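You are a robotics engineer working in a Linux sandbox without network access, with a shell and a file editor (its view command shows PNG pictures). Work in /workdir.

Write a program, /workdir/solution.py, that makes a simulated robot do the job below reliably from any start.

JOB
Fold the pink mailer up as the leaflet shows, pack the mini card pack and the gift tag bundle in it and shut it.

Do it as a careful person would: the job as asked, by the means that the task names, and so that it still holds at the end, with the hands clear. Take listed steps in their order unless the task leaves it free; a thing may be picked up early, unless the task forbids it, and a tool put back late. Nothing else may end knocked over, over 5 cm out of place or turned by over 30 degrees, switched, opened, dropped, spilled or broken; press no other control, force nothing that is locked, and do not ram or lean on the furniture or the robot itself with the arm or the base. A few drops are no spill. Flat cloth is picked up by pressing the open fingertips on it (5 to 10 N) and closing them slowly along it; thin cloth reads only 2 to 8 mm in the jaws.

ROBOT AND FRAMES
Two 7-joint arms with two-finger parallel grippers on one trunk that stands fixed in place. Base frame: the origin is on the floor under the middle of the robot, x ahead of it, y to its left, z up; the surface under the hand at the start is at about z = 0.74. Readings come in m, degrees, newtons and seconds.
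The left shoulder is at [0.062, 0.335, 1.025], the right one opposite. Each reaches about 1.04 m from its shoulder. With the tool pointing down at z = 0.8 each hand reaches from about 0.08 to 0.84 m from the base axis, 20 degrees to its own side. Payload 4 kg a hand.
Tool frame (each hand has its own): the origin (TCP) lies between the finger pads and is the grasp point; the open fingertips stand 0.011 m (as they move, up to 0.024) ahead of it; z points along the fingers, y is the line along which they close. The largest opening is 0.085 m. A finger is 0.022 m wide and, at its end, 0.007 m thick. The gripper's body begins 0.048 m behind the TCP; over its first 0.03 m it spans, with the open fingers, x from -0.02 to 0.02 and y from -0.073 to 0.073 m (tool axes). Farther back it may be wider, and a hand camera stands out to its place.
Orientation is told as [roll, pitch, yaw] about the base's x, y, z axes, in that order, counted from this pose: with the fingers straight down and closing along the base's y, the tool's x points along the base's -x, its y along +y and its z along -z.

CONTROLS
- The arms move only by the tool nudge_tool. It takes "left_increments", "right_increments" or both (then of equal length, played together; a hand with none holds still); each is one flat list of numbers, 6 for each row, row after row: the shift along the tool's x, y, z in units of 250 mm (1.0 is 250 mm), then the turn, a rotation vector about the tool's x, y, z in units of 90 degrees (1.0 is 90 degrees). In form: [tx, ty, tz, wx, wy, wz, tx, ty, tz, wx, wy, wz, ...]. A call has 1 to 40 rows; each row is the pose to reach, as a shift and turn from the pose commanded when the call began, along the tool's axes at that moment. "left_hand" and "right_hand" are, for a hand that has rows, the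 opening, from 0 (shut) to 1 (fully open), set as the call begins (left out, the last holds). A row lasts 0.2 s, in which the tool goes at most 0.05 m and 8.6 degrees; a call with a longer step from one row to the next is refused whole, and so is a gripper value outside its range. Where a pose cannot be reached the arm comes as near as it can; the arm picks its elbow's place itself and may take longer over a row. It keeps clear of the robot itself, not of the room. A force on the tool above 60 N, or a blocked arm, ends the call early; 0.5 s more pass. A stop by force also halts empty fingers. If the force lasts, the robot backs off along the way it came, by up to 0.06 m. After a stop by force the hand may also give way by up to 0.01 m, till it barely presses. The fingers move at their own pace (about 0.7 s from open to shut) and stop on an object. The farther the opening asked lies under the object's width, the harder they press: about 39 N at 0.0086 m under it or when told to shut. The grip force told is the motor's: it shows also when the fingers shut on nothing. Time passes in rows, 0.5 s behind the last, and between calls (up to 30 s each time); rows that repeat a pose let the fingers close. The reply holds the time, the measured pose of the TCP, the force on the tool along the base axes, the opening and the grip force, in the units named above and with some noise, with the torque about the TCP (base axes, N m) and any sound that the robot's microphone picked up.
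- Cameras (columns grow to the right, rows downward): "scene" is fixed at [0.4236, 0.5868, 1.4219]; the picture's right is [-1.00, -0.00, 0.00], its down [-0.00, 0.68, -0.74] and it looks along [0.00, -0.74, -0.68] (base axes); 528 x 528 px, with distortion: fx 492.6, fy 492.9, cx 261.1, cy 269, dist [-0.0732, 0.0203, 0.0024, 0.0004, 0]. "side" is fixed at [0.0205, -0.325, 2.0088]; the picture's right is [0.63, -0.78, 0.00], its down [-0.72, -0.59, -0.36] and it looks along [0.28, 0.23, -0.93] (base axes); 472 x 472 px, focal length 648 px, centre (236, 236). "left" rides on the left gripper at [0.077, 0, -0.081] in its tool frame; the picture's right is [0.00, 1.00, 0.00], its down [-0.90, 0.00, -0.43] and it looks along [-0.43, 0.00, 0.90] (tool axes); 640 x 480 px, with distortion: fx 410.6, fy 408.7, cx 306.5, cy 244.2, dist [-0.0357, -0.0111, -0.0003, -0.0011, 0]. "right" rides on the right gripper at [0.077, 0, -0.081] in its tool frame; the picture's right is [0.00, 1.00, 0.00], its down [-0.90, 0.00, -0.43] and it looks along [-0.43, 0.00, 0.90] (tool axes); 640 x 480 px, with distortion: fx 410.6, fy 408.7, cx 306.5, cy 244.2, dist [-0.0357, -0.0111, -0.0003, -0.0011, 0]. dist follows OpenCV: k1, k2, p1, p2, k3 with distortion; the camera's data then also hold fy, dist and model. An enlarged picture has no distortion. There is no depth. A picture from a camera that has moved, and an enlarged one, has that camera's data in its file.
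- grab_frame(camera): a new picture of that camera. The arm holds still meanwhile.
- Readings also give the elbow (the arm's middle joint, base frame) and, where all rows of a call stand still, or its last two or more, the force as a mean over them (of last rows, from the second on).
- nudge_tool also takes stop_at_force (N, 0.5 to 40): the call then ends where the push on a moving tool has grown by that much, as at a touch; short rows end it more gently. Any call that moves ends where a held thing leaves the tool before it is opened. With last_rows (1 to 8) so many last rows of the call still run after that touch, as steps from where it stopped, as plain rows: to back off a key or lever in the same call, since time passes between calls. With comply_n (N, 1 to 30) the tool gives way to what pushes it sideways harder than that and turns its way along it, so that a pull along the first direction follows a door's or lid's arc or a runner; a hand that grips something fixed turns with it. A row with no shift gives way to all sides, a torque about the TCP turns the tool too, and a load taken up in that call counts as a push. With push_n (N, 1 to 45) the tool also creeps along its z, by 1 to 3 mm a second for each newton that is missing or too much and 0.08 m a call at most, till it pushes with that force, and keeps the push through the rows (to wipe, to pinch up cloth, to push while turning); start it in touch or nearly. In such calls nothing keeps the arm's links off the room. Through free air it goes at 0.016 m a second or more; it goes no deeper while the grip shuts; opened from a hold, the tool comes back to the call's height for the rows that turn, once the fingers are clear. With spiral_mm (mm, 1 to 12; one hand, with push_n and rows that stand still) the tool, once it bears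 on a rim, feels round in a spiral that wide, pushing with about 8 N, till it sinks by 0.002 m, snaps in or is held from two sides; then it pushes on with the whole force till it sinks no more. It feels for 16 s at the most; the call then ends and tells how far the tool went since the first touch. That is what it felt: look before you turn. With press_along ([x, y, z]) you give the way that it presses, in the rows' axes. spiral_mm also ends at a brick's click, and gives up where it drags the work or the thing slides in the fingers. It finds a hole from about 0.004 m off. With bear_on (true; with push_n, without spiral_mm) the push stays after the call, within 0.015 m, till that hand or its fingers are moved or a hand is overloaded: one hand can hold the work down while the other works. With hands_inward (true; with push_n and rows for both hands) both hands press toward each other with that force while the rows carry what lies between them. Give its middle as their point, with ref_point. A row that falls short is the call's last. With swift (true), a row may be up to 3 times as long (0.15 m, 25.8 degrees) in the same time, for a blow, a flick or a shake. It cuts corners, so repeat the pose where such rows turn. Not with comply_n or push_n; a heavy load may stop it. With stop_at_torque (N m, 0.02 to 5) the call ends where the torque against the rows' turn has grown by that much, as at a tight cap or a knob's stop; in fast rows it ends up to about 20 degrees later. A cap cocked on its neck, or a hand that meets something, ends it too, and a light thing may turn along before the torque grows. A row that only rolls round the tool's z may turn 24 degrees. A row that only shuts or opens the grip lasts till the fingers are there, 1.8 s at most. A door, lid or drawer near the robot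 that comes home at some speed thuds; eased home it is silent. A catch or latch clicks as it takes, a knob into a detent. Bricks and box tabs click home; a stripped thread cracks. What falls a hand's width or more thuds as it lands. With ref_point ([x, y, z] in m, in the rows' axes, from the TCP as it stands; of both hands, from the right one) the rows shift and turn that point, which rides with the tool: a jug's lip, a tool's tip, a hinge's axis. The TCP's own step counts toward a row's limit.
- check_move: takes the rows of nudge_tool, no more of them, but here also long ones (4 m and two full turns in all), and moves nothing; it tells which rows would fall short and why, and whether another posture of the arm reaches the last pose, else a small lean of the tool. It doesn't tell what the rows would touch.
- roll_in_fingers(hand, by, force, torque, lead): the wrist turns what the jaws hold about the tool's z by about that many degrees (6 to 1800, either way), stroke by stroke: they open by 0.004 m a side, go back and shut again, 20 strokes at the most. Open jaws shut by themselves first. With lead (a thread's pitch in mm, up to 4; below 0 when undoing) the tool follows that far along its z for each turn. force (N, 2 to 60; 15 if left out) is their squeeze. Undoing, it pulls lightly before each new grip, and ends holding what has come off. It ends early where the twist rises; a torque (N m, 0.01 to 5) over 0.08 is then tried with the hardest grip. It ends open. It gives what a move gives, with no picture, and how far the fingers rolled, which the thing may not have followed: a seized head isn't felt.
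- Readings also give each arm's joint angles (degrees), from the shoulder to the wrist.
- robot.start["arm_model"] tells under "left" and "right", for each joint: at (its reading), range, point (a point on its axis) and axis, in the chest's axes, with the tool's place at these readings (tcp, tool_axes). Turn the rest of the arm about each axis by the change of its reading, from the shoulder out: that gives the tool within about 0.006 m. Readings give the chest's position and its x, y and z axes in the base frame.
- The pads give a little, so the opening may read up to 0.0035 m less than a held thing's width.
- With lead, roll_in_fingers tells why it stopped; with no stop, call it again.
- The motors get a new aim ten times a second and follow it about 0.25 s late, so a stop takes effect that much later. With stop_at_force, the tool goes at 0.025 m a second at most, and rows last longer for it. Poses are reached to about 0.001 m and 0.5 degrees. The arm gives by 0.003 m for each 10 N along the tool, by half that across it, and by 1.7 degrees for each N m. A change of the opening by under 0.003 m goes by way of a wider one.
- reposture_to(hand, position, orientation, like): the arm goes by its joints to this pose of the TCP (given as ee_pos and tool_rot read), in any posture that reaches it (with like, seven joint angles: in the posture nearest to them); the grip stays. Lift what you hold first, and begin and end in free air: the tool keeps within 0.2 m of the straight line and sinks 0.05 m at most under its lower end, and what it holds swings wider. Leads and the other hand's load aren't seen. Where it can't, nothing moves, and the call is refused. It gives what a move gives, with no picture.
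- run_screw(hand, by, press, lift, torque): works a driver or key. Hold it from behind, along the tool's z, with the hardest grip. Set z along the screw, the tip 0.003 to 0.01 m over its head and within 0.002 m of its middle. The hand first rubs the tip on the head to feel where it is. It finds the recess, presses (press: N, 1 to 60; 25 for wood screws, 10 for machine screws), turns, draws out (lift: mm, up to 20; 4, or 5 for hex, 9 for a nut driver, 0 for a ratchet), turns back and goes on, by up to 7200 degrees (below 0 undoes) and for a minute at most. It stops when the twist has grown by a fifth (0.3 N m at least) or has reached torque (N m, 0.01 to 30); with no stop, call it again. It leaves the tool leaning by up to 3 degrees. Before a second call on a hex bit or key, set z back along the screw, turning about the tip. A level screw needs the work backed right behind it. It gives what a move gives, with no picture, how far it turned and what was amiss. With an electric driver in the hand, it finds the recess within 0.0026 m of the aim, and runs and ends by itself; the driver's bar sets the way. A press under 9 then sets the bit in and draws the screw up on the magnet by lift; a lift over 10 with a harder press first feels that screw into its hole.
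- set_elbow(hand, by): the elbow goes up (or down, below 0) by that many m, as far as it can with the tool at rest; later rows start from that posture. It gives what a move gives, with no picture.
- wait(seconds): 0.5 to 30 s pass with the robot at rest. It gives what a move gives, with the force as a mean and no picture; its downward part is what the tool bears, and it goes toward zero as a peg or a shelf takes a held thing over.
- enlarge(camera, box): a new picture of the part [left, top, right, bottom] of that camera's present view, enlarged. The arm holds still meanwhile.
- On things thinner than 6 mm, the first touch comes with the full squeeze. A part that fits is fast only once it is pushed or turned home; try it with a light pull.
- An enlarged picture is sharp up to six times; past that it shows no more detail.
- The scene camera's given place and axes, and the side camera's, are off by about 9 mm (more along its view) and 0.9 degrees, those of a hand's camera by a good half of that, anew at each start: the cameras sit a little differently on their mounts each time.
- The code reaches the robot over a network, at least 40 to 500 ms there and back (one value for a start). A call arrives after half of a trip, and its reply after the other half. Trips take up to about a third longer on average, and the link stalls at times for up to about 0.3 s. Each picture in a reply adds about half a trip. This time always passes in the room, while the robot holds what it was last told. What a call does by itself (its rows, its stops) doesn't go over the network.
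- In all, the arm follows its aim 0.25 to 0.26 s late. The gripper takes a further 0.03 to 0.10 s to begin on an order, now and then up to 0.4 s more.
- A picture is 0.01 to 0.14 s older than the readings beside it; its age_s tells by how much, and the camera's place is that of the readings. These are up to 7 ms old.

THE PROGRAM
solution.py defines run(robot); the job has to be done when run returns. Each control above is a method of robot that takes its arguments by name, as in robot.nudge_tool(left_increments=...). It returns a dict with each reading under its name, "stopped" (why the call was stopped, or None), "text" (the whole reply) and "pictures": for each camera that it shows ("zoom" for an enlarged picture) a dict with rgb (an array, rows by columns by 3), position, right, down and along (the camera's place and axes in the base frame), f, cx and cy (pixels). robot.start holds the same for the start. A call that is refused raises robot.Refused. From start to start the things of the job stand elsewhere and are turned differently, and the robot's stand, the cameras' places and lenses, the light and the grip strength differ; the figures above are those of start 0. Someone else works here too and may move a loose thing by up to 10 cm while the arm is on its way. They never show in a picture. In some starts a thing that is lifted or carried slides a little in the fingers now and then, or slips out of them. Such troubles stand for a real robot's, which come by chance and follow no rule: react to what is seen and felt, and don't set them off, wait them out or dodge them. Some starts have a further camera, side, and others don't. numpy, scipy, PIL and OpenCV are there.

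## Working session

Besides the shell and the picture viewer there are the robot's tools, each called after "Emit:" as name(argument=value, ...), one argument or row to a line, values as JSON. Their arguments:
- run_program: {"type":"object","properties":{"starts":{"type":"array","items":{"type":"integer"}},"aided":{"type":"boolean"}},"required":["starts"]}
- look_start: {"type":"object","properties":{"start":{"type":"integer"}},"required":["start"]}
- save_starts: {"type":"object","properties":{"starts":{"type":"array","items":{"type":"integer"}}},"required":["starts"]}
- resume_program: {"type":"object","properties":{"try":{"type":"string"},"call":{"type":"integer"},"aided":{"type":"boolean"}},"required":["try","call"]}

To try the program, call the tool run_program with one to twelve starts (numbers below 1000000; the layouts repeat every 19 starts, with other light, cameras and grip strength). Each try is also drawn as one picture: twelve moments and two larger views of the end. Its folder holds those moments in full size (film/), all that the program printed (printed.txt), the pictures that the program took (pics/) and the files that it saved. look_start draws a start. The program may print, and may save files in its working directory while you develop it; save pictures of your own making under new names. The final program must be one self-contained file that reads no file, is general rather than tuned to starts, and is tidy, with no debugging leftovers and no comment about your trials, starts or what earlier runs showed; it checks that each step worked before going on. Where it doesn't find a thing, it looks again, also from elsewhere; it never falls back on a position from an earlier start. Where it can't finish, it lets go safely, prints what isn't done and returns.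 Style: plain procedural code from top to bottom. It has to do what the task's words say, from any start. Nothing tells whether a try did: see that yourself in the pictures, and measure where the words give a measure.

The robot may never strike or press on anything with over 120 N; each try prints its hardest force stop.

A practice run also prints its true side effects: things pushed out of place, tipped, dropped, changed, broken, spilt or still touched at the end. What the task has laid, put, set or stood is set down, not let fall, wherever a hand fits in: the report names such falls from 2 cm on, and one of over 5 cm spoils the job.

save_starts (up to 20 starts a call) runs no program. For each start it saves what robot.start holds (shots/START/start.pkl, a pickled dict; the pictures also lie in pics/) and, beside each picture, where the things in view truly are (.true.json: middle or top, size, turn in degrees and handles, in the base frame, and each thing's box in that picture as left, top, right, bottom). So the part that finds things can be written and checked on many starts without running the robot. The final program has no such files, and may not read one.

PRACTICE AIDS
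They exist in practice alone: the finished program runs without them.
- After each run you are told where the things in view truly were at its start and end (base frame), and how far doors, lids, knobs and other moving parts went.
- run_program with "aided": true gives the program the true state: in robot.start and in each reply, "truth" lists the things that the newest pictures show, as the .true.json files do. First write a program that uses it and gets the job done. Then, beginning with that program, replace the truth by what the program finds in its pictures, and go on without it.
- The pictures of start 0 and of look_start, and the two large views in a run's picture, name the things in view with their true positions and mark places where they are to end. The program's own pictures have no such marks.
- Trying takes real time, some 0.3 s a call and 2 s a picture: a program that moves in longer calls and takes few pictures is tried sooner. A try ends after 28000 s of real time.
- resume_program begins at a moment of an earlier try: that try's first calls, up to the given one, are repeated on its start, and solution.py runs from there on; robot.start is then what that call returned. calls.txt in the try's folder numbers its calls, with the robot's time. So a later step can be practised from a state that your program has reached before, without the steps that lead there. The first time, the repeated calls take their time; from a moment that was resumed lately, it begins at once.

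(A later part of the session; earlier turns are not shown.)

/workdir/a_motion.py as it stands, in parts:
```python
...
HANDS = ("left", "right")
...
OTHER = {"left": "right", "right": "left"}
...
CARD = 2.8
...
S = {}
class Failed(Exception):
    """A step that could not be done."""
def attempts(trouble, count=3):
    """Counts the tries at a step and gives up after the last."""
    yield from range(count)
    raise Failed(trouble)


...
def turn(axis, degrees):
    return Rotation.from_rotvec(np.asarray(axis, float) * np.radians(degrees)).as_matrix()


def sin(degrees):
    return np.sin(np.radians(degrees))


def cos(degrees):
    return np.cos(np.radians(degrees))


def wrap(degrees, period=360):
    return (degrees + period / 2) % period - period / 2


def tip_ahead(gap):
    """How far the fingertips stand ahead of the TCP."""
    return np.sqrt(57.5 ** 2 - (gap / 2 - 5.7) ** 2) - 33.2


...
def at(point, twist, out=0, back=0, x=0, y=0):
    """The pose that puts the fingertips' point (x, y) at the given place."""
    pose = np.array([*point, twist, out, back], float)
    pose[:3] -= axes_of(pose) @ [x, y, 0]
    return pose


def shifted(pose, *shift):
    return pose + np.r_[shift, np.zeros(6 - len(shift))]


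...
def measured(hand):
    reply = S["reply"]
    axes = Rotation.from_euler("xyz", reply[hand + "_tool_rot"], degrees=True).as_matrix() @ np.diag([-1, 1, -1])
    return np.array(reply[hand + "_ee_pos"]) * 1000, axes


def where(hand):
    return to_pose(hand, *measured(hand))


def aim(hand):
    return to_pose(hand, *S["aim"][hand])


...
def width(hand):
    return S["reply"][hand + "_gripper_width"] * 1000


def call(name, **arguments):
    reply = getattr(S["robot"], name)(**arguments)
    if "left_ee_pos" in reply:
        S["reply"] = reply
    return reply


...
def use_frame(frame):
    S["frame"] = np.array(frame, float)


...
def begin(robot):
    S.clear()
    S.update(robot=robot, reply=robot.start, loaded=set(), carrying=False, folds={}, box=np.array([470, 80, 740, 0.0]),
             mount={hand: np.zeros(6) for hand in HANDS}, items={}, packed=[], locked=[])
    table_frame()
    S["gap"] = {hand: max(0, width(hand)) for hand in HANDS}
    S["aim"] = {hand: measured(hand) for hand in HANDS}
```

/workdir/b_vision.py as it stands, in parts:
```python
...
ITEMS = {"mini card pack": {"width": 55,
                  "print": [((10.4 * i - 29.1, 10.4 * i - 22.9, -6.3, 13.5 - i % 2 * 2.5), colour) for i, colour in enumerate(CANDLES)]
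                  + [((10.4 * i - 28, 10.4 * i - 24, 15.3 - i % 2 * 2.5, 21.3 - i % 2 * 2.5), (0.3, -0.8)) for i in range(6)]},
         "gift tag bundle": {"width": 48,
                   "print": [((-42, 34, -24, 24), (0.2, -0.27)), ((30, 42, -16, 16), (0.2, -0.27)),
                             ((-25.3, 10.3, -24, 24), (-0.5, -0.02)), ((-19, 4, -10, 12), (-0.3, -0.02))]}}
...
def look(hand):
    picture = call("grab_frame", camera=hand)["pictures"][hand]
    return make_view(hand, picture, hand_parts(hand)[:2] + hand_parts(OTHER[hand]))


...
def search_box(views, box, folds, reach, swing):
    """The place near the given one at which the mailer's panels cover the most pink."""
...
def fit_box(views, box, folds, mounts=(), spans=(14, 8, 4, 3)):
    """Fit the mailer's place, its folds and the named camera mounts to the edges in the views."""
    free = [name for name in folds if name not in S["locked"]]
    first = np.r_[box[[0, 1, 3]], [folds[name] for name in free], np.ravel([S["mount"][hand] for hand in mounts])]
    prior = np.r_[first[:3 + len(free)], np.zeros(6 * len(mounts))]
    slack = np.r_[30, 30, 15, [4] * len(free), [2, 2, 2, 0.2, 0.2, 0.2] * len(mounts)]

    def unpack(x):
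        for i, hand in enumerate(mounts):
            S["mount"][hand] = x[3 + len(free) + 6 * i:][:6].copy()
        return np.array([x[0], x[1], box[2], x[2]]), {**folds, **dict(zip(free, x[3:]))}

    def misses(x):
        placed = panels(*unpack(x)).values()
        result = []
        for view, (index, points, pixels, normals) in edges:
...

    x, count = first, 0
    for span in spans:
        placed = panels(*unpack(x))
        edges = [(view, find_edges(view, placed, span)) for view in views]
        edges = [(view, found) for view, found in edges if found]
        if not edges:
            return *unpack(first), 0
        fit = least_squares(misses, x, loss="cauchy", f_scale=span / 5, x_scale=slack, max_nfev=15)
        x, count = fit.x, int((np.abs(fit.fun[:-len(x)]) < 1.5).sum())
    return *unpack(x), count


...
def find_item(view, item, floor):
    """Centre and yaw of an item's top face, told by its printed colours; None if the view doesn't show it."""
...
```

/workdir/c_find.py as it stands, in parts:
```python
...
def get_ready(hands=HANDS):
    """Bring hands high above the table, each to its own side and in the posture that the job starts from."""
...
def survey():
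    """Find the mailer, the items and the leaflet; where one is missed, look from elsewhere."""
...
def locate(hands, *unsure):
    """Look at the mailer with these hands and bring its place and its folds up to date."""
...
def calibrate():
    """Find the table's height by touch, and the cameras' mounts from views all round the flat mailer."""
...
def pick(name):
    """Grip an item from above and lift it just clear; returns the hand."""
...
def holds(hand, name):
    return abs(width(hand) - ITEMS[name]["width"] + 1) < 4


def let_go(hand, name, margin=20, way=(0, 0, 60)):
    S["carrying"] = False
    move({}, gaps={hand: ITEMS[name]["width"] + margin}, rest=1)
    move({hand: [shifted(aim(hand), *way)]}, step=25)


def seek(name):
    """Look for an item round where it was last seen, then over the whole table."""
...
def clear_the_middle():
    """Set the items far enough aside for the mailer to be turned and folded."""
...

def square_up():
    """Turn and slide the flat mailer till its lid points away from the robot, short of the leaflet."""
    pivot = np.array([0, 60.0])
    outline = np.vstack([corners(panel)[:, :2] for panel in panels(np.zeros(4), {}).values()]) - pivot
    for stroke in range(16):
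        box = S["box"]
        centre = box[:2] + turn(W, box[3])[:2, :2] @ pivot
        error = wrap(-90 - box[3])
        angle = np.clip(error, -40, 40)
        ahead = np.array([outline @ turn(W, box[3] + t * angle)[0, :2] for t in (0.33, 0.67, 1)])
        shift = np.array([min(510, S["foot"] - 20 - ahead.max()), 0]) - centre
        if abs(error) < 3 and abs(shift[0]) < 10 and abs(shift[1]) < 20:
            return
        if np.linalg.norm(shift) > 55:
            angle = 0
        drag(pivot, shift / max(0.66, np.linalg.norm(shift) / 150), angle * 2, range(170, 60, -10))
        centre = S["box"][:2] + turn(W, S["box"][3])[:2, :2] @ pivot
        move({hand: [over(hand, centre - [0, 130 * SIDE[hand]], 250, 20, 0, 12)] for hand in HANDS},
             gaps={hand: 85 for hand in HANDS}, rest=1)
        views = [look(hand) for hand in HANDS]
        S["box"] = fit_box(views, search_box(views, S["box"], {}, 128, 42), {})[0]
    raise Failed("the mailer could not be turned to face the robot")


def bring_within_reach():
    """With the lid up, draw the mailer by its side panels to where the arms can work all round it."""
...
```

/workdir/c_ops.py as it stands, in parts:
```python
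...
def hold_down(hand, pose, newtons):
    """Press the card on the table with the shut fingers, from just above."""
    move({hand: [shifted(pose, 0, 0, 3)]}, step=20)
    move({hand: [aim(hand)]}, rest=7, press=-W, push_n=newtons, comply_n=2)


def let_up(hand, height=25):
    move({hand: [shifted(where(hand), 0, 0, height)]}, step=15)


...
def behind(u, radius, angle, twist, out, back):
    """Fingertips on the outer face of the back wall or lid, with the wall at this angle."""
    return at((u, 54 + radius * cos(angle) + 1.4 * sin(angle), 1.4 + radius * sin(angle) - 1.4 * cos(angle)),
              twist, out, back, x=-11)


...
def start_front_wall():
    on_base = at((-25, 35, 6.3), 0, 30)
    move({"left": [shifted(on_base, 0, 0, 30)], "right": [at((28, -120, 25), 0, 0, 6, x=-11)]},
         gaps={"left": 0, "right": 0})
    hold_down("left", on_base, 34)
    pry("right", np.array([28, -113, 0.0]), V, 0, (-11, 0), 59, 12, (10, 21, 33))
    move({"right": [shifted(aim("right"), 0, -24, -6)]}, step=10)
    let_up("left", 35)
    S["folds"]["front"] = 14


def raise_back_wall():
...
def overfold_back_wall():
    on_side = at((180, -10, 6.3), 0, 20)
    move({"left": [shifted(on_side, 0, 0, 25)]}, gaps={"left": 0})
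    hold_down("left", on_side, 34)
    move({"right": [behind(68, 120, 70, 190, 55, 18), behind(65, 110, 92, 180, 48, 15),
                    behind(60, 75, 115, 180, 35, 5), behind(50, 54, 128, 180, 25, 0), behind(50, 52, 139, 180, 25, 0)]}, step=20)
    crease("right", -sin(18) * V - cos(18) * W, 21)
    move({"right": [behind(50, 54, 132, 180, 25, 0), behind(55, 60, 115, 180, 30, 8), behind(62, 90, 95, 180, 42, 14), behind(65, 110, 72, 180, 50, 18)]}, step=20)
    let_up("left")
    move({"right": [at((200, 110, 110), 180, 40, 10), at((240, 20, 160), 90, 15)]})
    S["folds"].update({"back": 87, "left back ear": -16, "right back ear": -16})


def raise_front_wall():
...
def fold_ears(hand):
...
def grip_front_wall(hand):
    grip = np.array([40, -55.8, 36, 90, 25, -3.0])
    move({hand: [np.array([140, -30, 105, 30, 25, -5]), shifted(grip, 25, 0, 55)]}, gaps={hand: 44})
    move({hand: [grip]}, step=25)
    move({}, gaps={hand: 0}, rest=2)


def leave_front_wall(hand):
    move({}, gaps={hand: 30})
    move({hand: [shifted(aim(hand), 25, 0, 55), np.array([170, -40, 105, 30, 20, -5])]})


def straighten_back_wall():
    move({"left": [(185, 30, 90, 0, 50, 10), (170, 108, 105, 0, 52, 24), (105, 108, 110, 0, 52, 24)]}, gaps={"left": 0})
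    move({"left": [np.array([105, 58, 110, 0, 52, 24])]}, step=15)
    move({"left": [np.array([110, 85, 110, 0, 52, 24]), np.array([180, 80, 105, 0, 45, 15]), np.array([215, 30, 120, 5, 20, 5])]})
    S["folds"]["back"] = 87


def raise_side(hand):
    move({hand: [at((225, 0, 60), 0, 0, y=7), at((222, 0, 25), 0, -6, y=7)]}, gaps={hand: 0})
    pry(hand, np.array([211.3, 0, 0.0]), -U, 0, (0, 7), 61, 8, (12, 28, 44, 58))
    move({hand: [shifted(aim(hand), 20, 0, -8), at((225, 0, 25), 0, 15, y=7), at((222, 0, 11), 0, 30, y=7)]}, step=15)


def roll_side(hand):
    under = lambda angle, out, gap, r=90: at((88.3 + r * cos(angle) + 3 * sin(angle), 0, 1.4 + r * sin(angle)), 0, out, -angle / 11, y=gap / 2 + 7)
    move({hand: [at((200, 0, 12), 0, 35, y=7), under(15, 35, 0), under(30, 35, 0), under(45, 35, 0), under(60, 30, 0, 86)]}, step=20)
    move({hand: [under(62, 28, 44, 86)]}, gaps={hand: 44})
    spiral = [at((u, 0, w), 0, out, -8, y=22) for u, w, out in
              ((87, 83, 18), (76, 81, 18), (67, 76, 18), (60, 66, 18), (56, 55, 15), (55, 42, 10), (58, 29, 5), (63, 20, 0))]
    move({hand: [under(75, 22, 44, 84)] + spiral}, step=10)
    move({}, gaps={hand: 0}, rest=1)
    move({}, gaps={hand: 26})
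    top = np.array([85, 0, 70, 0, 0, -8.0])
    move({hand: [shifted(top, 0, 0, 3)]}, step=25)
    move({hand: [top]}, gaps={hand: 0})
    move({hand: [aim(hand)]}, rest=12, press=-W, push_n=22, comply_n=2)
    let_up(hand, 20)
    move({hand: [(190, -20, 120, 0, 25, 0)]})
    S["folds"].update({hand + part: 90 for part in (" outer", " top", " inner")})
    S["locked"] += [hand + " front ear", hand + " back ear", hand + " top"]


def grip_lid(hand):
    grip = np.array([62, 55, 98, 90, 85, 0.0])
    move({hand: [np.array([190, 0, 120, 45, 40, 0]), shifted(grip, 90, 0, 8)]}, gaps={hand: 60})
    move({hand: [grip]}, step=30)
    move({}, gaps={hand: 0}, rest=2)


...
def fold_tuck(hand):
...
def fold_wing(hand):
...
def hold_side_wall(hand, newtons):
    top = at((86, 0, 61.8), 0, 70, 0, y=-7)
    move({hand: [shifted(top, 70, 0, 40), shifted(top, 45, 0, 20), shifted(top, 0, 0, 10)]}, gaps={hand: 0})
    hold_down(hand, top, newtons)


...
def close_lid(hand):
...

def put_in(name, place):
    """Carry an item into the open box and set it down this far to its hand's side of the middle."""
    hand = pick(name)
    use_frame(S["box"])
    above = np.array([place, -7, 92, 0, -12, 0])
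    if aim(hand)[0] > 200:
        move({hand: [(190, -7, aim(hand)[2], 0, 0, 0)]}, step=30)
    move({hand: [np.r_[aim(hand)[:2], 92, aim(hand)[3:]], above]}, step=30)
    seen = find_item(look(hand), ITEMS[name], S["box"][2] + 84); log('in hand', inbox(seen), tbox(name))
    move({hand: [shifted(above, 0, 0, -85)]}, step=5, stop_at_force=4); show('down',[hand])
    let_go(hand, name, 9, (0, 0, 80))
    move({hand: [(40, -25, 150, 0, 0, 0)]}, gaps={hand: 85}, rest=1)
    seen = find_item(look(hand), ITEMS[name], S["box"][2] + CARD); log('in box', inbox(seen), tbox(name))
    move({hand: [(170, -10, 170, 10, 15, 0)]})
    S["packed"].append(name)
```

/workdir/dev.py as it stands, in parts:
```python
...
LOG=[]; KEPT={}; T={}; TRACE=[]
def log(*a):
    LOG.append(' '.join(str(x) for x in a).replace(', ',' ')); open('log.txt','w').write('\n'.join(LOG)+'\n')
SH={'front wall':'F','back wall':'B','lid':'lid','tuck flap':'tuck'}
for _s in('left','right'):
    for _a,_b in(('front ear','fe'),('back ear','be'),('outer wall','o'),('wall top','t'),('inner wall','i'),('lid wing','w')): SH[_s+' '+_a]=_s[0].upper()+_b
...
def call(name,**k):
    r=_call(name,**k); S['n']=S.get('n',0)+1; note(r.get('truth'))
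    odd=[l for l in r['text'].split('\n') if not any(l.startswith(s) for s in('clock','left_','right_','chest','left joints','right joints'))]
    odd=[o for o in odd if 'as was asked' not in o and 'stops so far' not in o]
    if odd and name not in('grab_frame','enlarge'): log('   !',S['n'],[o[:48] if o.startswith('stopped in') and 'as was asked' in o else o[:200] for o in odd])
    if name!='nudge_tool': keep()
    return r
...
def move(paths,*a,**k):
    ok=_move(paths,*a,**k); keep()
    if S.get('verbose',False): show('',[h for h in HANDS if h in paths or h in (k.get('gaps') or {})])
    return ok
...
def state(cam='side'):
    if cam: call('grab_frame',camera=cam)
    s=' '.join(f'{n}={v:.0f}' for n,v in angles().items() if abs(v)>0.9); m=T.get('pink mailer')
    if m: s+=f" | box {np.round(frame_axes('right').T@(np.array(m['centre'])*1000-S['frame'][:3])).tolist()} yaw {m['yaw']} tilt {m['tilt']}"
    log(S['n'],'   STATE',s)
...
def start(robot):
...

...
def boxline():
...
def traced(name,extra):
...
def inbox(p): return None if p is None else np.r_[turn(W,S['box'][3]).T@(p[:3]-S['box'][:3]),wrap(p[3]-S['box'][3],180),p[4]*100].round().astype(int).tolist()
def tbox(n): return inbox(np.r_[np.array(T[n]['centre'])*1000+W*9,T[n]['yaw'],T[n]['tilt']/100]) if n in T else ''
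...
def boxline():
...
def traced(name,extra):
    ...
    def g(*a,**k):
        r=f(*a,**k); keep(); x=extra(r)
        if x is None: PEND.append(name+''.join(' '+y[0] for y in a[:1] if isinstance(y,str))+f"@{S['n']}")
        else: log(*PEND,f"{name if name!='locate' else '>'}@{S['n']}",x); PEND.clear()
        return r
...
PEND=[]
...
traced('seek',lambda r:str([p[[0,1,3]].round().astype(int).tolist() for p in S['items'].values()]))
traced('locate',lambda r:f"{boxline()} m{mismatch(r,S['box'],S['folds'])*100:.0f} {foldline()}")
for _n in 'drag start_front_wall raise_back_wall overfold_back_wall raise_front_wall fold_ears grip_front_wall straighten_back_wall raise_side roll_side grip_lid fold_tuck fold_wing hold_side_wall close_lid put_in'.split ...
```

```bash
cd /workdir && python3 - <<'EOF'
import re
s=open('a_motion.py').read()
s=s.replace('''        S["reply"] = reply
''','''        S["reply"] = reply
    S["clicks"] += "".join(re.findall("heard:.*", reply["text"])).count("click")
''').replace("carrying=False, folds={}","carrying=False, clicks=0, folds={}")
open('a_motion.py','w').write(s)

s=open('b_vision.py').read()
s=s.replace('''    def unpack(x):''','''    bounds = np.r_[[np.inf] * 3, [12] * len(free), [np.inf] * 6 * len(mounts)]

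    def unpack(x):''').replace("* len(mounts)]\n\n    bounds","* len(mounts)]\n    bounds")
s=s.replace('''least_squares(misses, x, loss=''','''least_squares(misses, x, bounds=(first - bounds, first + bounds), loss=''')
open('b_vision.py','w').write(s)

s=open('c_find.py').read()
s=s.replace('''def square_up():''','''def square_up(slack=1):''').replace('''    for stroke in range(16):
        box = S["box"]''','''    for stroke in attempts("the mailer could not be turned to face the robot", 16):
        box = S["box"]''').replace('''        if abs(error) < 3 and abs(shift[0]) < 10 and abs(shift[1]) < 20:
            return''','''        if np.max(np.abs([*shift, error]) / [10, 20, 3]) < slack:
            return stroke''').replace('''        S["box"] = fit_box(views, search_box(views, S["box"], {}, 128, 42), {})[0]
    raise Failed("the mailer could not be turned to face the robot")''','''        S["box"] = fit_box(views, search_box(views, S["box"], S["folds"], 128, 42), S["folds"])[0]''')
open('c_find.py','w').write(s)

s=open('c_ops.py').read()
s=re.sub(r"; show\([^\n]*\)\n","\n",s)
s=s.replace('on_base = at((-25, 35, 6.3), 0, 30)','on_base = at((-25, 35, 6.3), 0, 24, 10)')
s=s.replace('''    hold_down("left", on_side, 34)
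''','''    hold_down("left", on_side, 34)
    if aim("right")[3] < 150:
        move({"right": [at((240, 20, 160), 90, 15), at((200, 150, 100), 180, 45, 10), behind(65, 110, 55, 180, 55, 20)]},
             gaps={"right": 0})
''')
a=s.index('def roll_side'); b=s.index('def grip_lid')
s=s[:a]+'''def under_side(angle, radius, out, gap):
    """The back of the inner finger under the side panels, which are raised to this angle."""
    return at((88.3 + radius * cos(angle) + 3 * sin(angle), 0, 1.4 + radius * sin(angle)), 0, out, -angle / 11, y=gap / 2 + 7)


def roll_side(hand):
    """Raise the side wall over the ears and roll its inner panel down into the box."""
    move({hand: [at((200, 0, 12), 0, 35, y=7), under_side(15, 90, 35, 0), under_side(30, 90, 35, 0),
                 under_side(45, 90, 35, 0), under_side(60, 86, 30, 0)]}, step=20)
    move({hand: [under_side(62, 86, 28, 44)]}, gaps={hand: 44})
    spiral = [at((u, 0, w), 0, out, -8, y=22) for u, w, out in
              ((87, 83, 18), (76, 81, 18), (67, 76, 18), (60, 66, 18), (56, 55, 15), (55, 42, 10), (58, 29, 5), (63, 20, 0))]
    move({hand: [under_side(75, 84, 22, 44)] + spiral}, step=10)


def latch_side(hand):
    """Squeeze the double wall and press it down till both its tabs click into the floor."""
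    astride, top = np.array([85, 0, 20, 0, 0, -8.0]), np.array([84, 0, 70, 0, 0, -8.0])
    S["clicks"] = 0
    for squeeze in range(3):
        if squeeze:
            move({hand: [shifted(top, -6, 0, 3)]}, gaps={hand: 50})
            move({hand: [shifted(astride, -6), astride]}, step=15)
        move({}, gaps={hand: 0}, rest=1)
        move({}, gaps={hand: 26})
        move({hand: [shifted(top, 0, 0, 3)]}, step=25)
        move({hand: [top]}, gaps={hand: 0})
        for newtons in (24, 40):
            if S["clicks"] < 2:
                move({hand: [aim(hand)]}, rest=12, press=-W, push_n=newtons, comply_n=2)
        let_up(hand, 20)
        if S["clicks"] >= 2:
            break
    move({hand: [(190, -20, 120, 0, 25, 0)]})
    S["folds"].update({hand + part: 90 for part in (" outer", " top", " inner")})
    S["locked"] += [hand + " front ear", hand + " back ear", hand + " top"]
    return S["clicks"] >= 2


'''+s[b:]
s=s[:s.index('def put_in')].rstrip()+'\n'
open('c_ops.py','w').write(s)
EOF
cat > d_job.py <<'EOF'


# ---------------------------------------------------------------- the job

def lay_out():
    """Find everything, make room, and lay the mailer square before the robot."""
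    get_ready()
    survey()
    clear_the_middle()
    get_ready()
    square_up()
    get_ready()
    calibrate()


def fold_back_wall():
    for attempt in attempts("the back wall would not lift off the table", 5):
        locate(HANDS)
        if square_up(2.5):
            get_ready()
            locate(HANDS)
        start_front_wall()
        locate(HANDS, "front")
        if S["folds"]["front"] > 7:
            raise_back_wall()
            locate(["left"], "back")
            if S["folds"]["back"] > 30:
                break
        get_ready()
    for attempt in attempts("the back wall would not stay up"):
        overfold_back_wall()
        get_ready()
        locate(HANDS, "back")
        if S["folds"]["back"] > 78:
            break


def fold_front_wall():
    bring_within_reach()
    for attempt in attempts("the front wall would not stay up"):
        raise_front_wall()
        locate(["right"], "front", "back")
        if S["folds"]["front"] > 78:
            break


def ears_in(hand):
    locate([hand], "back", "front", hand + " front ear", hand + " back ear")
    return min(S["folds"][hand + " front ear"], S["folds"][hand + " back ear"]) > 76


def fold_all_ears():
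    for attempt in attempts("the right ears would not stay in"):
        fold_ears("right")
        if ears_in("right"):
            break
    grip_front_wall("right")
    let_up("left", 10)
    move({"left": [(170, -10, 70, 0, 30, 0)]})
    locate(["left"], "back")
    for attempt in attempts("the left ears would not stay in"):
        fold_ears("left")
        straighten_back_wall()
        if ears_in("left") and S["folds"]["back"] > 82:
            break


def fold_side(hand):
    """Fold and latch one side wall while the other hand holds the front wall."""
    for attempt in attempts("the %s side would not lift off the table" % hand):
        raise_side(hand)
        S["folds"][hand + " inner"] = 21
        locate([hand], hand + " inner")
        if S["folds"][hand + " inner"] > 14:
            break
    roll_side(hand)
    clicked = latch_side(hand)
    leave_front_wall(OTHER[hand])
    get_ready()
    locate(HANDS, hand + " outer", hand + " inner")
    if not clicked or S["folds"][hand + " outer"] < 84:
        raise Failed("the %s side did not latch" % hand)


def in_box(name):
    """The item's place and turn in the mailer's frame."""
    place = S["items"][name]
    return np.r_[turn(W, S["box"][3]).T @ (place[:3] - S["box"][:3]), wrap(place[3] - S["box"][3] - 90, 180)]


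def in_fingers(hand, name):
    """How far the held item lies toward the hand's camera from the fingertips; None if it isn't seen."""
    view, (tcp, axes) = look(hand), measured(hand)
    upright = axes @ np.diag([1, -1, -1])
    view.update(place=upright.T @ (view["place"] - tcp), axes=upright.T @ view["axes"])
    seen = find_item(view, ITEMS[name], -tip_ahead(width(hand)) - 8)
    return None if seen is None else seen[0]


def put_in(name, place):
    """Carry an item into the open box and set it down this far to its hand's side of the middle."""
    for attempt in attempts("the %s could not be put into the box" % name, 5):
        hand = pick(name)
        use_frame(S["box"])
        above = np.array([place, -7, 92, 0, -12, 0])
        path = [(190, -7, aim(hand)[2], 0, 0, 0), (190, -7, 92, 0, 0, 0), above]
        if move({hand: path}, step=30) and holds(hand, name):
            offset = in_fingers(hand, name)
            above[1] = 3 + (-10 if offset is None else offset)
            move({hand: [above]})
            move({hand: [shifted(above, 0, 0, -85)]}, step=5, stop_at_force=4)
            if holds(hand, name) and where(hand)[2] > 32:
                move({hand: [shifted(where(hand), 0, 0, 30), *path[::-1]]}, step=30)
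                move({hand: [(260, -7, aim(hand)[2], 0, 0, 0), (260, -7, 0, 0, 0, 0)]}, step=10, stop_at_force=4)
        let_go(hand, name, 9, (0, 0, 80))
        move({hand: [(40, -25, 150, 0, 0, 0)]}, gaps={hand: 85}, rest=1)
        seen = find_item(look(hand), ITEMS[name], S["box"][2] + CARD)
        move({hand: [(260, 0, 240, 20, 0, 0)]})
        if seen is not None:
            S["items"][name] = seen
            u, v, _, skew = in_box(name)
            if abs(u) < 46 and abs(v) < 12 and abs(skew) < 12:
                S["packed"].append(name)
                return
        seek(name)


def pack():
    move({hand: [(260, 0, 240, 20, 0, 0)] for hand in HANDS})
    put_in("mini card pack", 34)
    put_in("gift tag bundle", 38)


def shut():
    get_ready()
    locate(HANDS, "back")
    grip_lid("left")
    locate(["right"])
    for attempt in attempts("the tuck flap would not stay folded"):
        fold_tuck("right")
        locate(["right"], "tuck")
        if S["folds"]["tuck"] > 40:
            break
    for attempt in attempts("the right wing would not stay folded"):
        fold_wing("right")
        locate(["right"], "right wing")
        if S["folds"]["right wing"] > 82:
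            break
    hold_side_wall("right", 30)
    move({}, gaps={"left": 40})
    move({"left": [shifted(aim("left"), 100, 0, 10)]})
    for attempt in attempts("the left wing would not stay folded"):
        fold_wing("left")
        locate(["left"], "lid", "left wing")
        if S["folds"]["left wing"] > 82:
            break
    close_lid("left")
    let_up("right", 30)
    move({"left": [(170, 0, 170, 20, 20, 0)], "right": [(170, 0, 130, 0, 45, 0)]})
    locate(HANDS, "lid", "tuck")
    if S["folds"]["lid"] + S["folds"]["back"] < 174:
        raise Failed("the lid did not stay shut")
    get_ready()


def job():
    lay_out()
    fold_back_wall()
    fold_front_wall()
    fold_all_ears()
    fold_side("left")
    grip_front_wall("left")
    locate(["right"], "back")
    fold_side("right")
    pack()
    shut()
EOF
cat > e.py <<'EOF'
def run(robot):
    start(robot)
    try: job(); log(*PEND,'DONE',f"{S['reply']['clock']:.0f}s"); state('left')
    except (Failed,robot.Refused) as e: log(*PEND,'FAILED',e); state('scene')
EOF
cp e.py e_full.py
python3 - <<'EOF'
s=open('/workdir/dev.py').read()
s=s.replace("raise_side roll_side grip_lid","raise_side roll_side latch_side grip_lid").replace(" close_lid put_in'"," close_lid'")
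s+='''traced('in_fingers',lambda r:f"{r} {[tbox(n) for n in ITEMS if n in T]}")
traced('put_in',lambda r:f"{[(inbox(S['items'][n]),tbox(n)) for n in S['packed'][-1:]]}")
'''
s=s.replace("""if odd and name not in('grab_frame','enlarge'): log(""","""if odd==['heard: click click']: PEND.append('cc')
    elif odd and name not in('grab_frame','enlarge'): log(""")
s=s.replace("PEND.append(name+''.join(' '+y[0] for y in a[:1] if isinstance(y,str))+f\"@{S['n']}\")","PEND.append(''.join(w[:2] for w in name.split('_'))+''.join('.'+y[0] for y in a[:1] if isinstance(y,str)))")
s=s.replace("""traced('locate',lambda r:f"{boxline()} m""","""def moved():
    b=boxline(); p=S.get('pbox'); S['pbox']=S['box'].copy()
    return b if p is None or np.abs(p-S['box']).max()>3 or 'err' in b else ''
traced('locate',lambda r:f"{moved()} m""")
s=s.replace("open('log.txt','w').write('\\n'.join(LOG)+'\\n')","open('log.txt','w').write(' | '.join(LOG).replace('  ',' ')+'\\n')")
open('/workdir/dev.py','w').write(s)
EOF
./mk && python3 -m pyflakes solution.py 2>/dev/null | head
```

```text
(no output)
```

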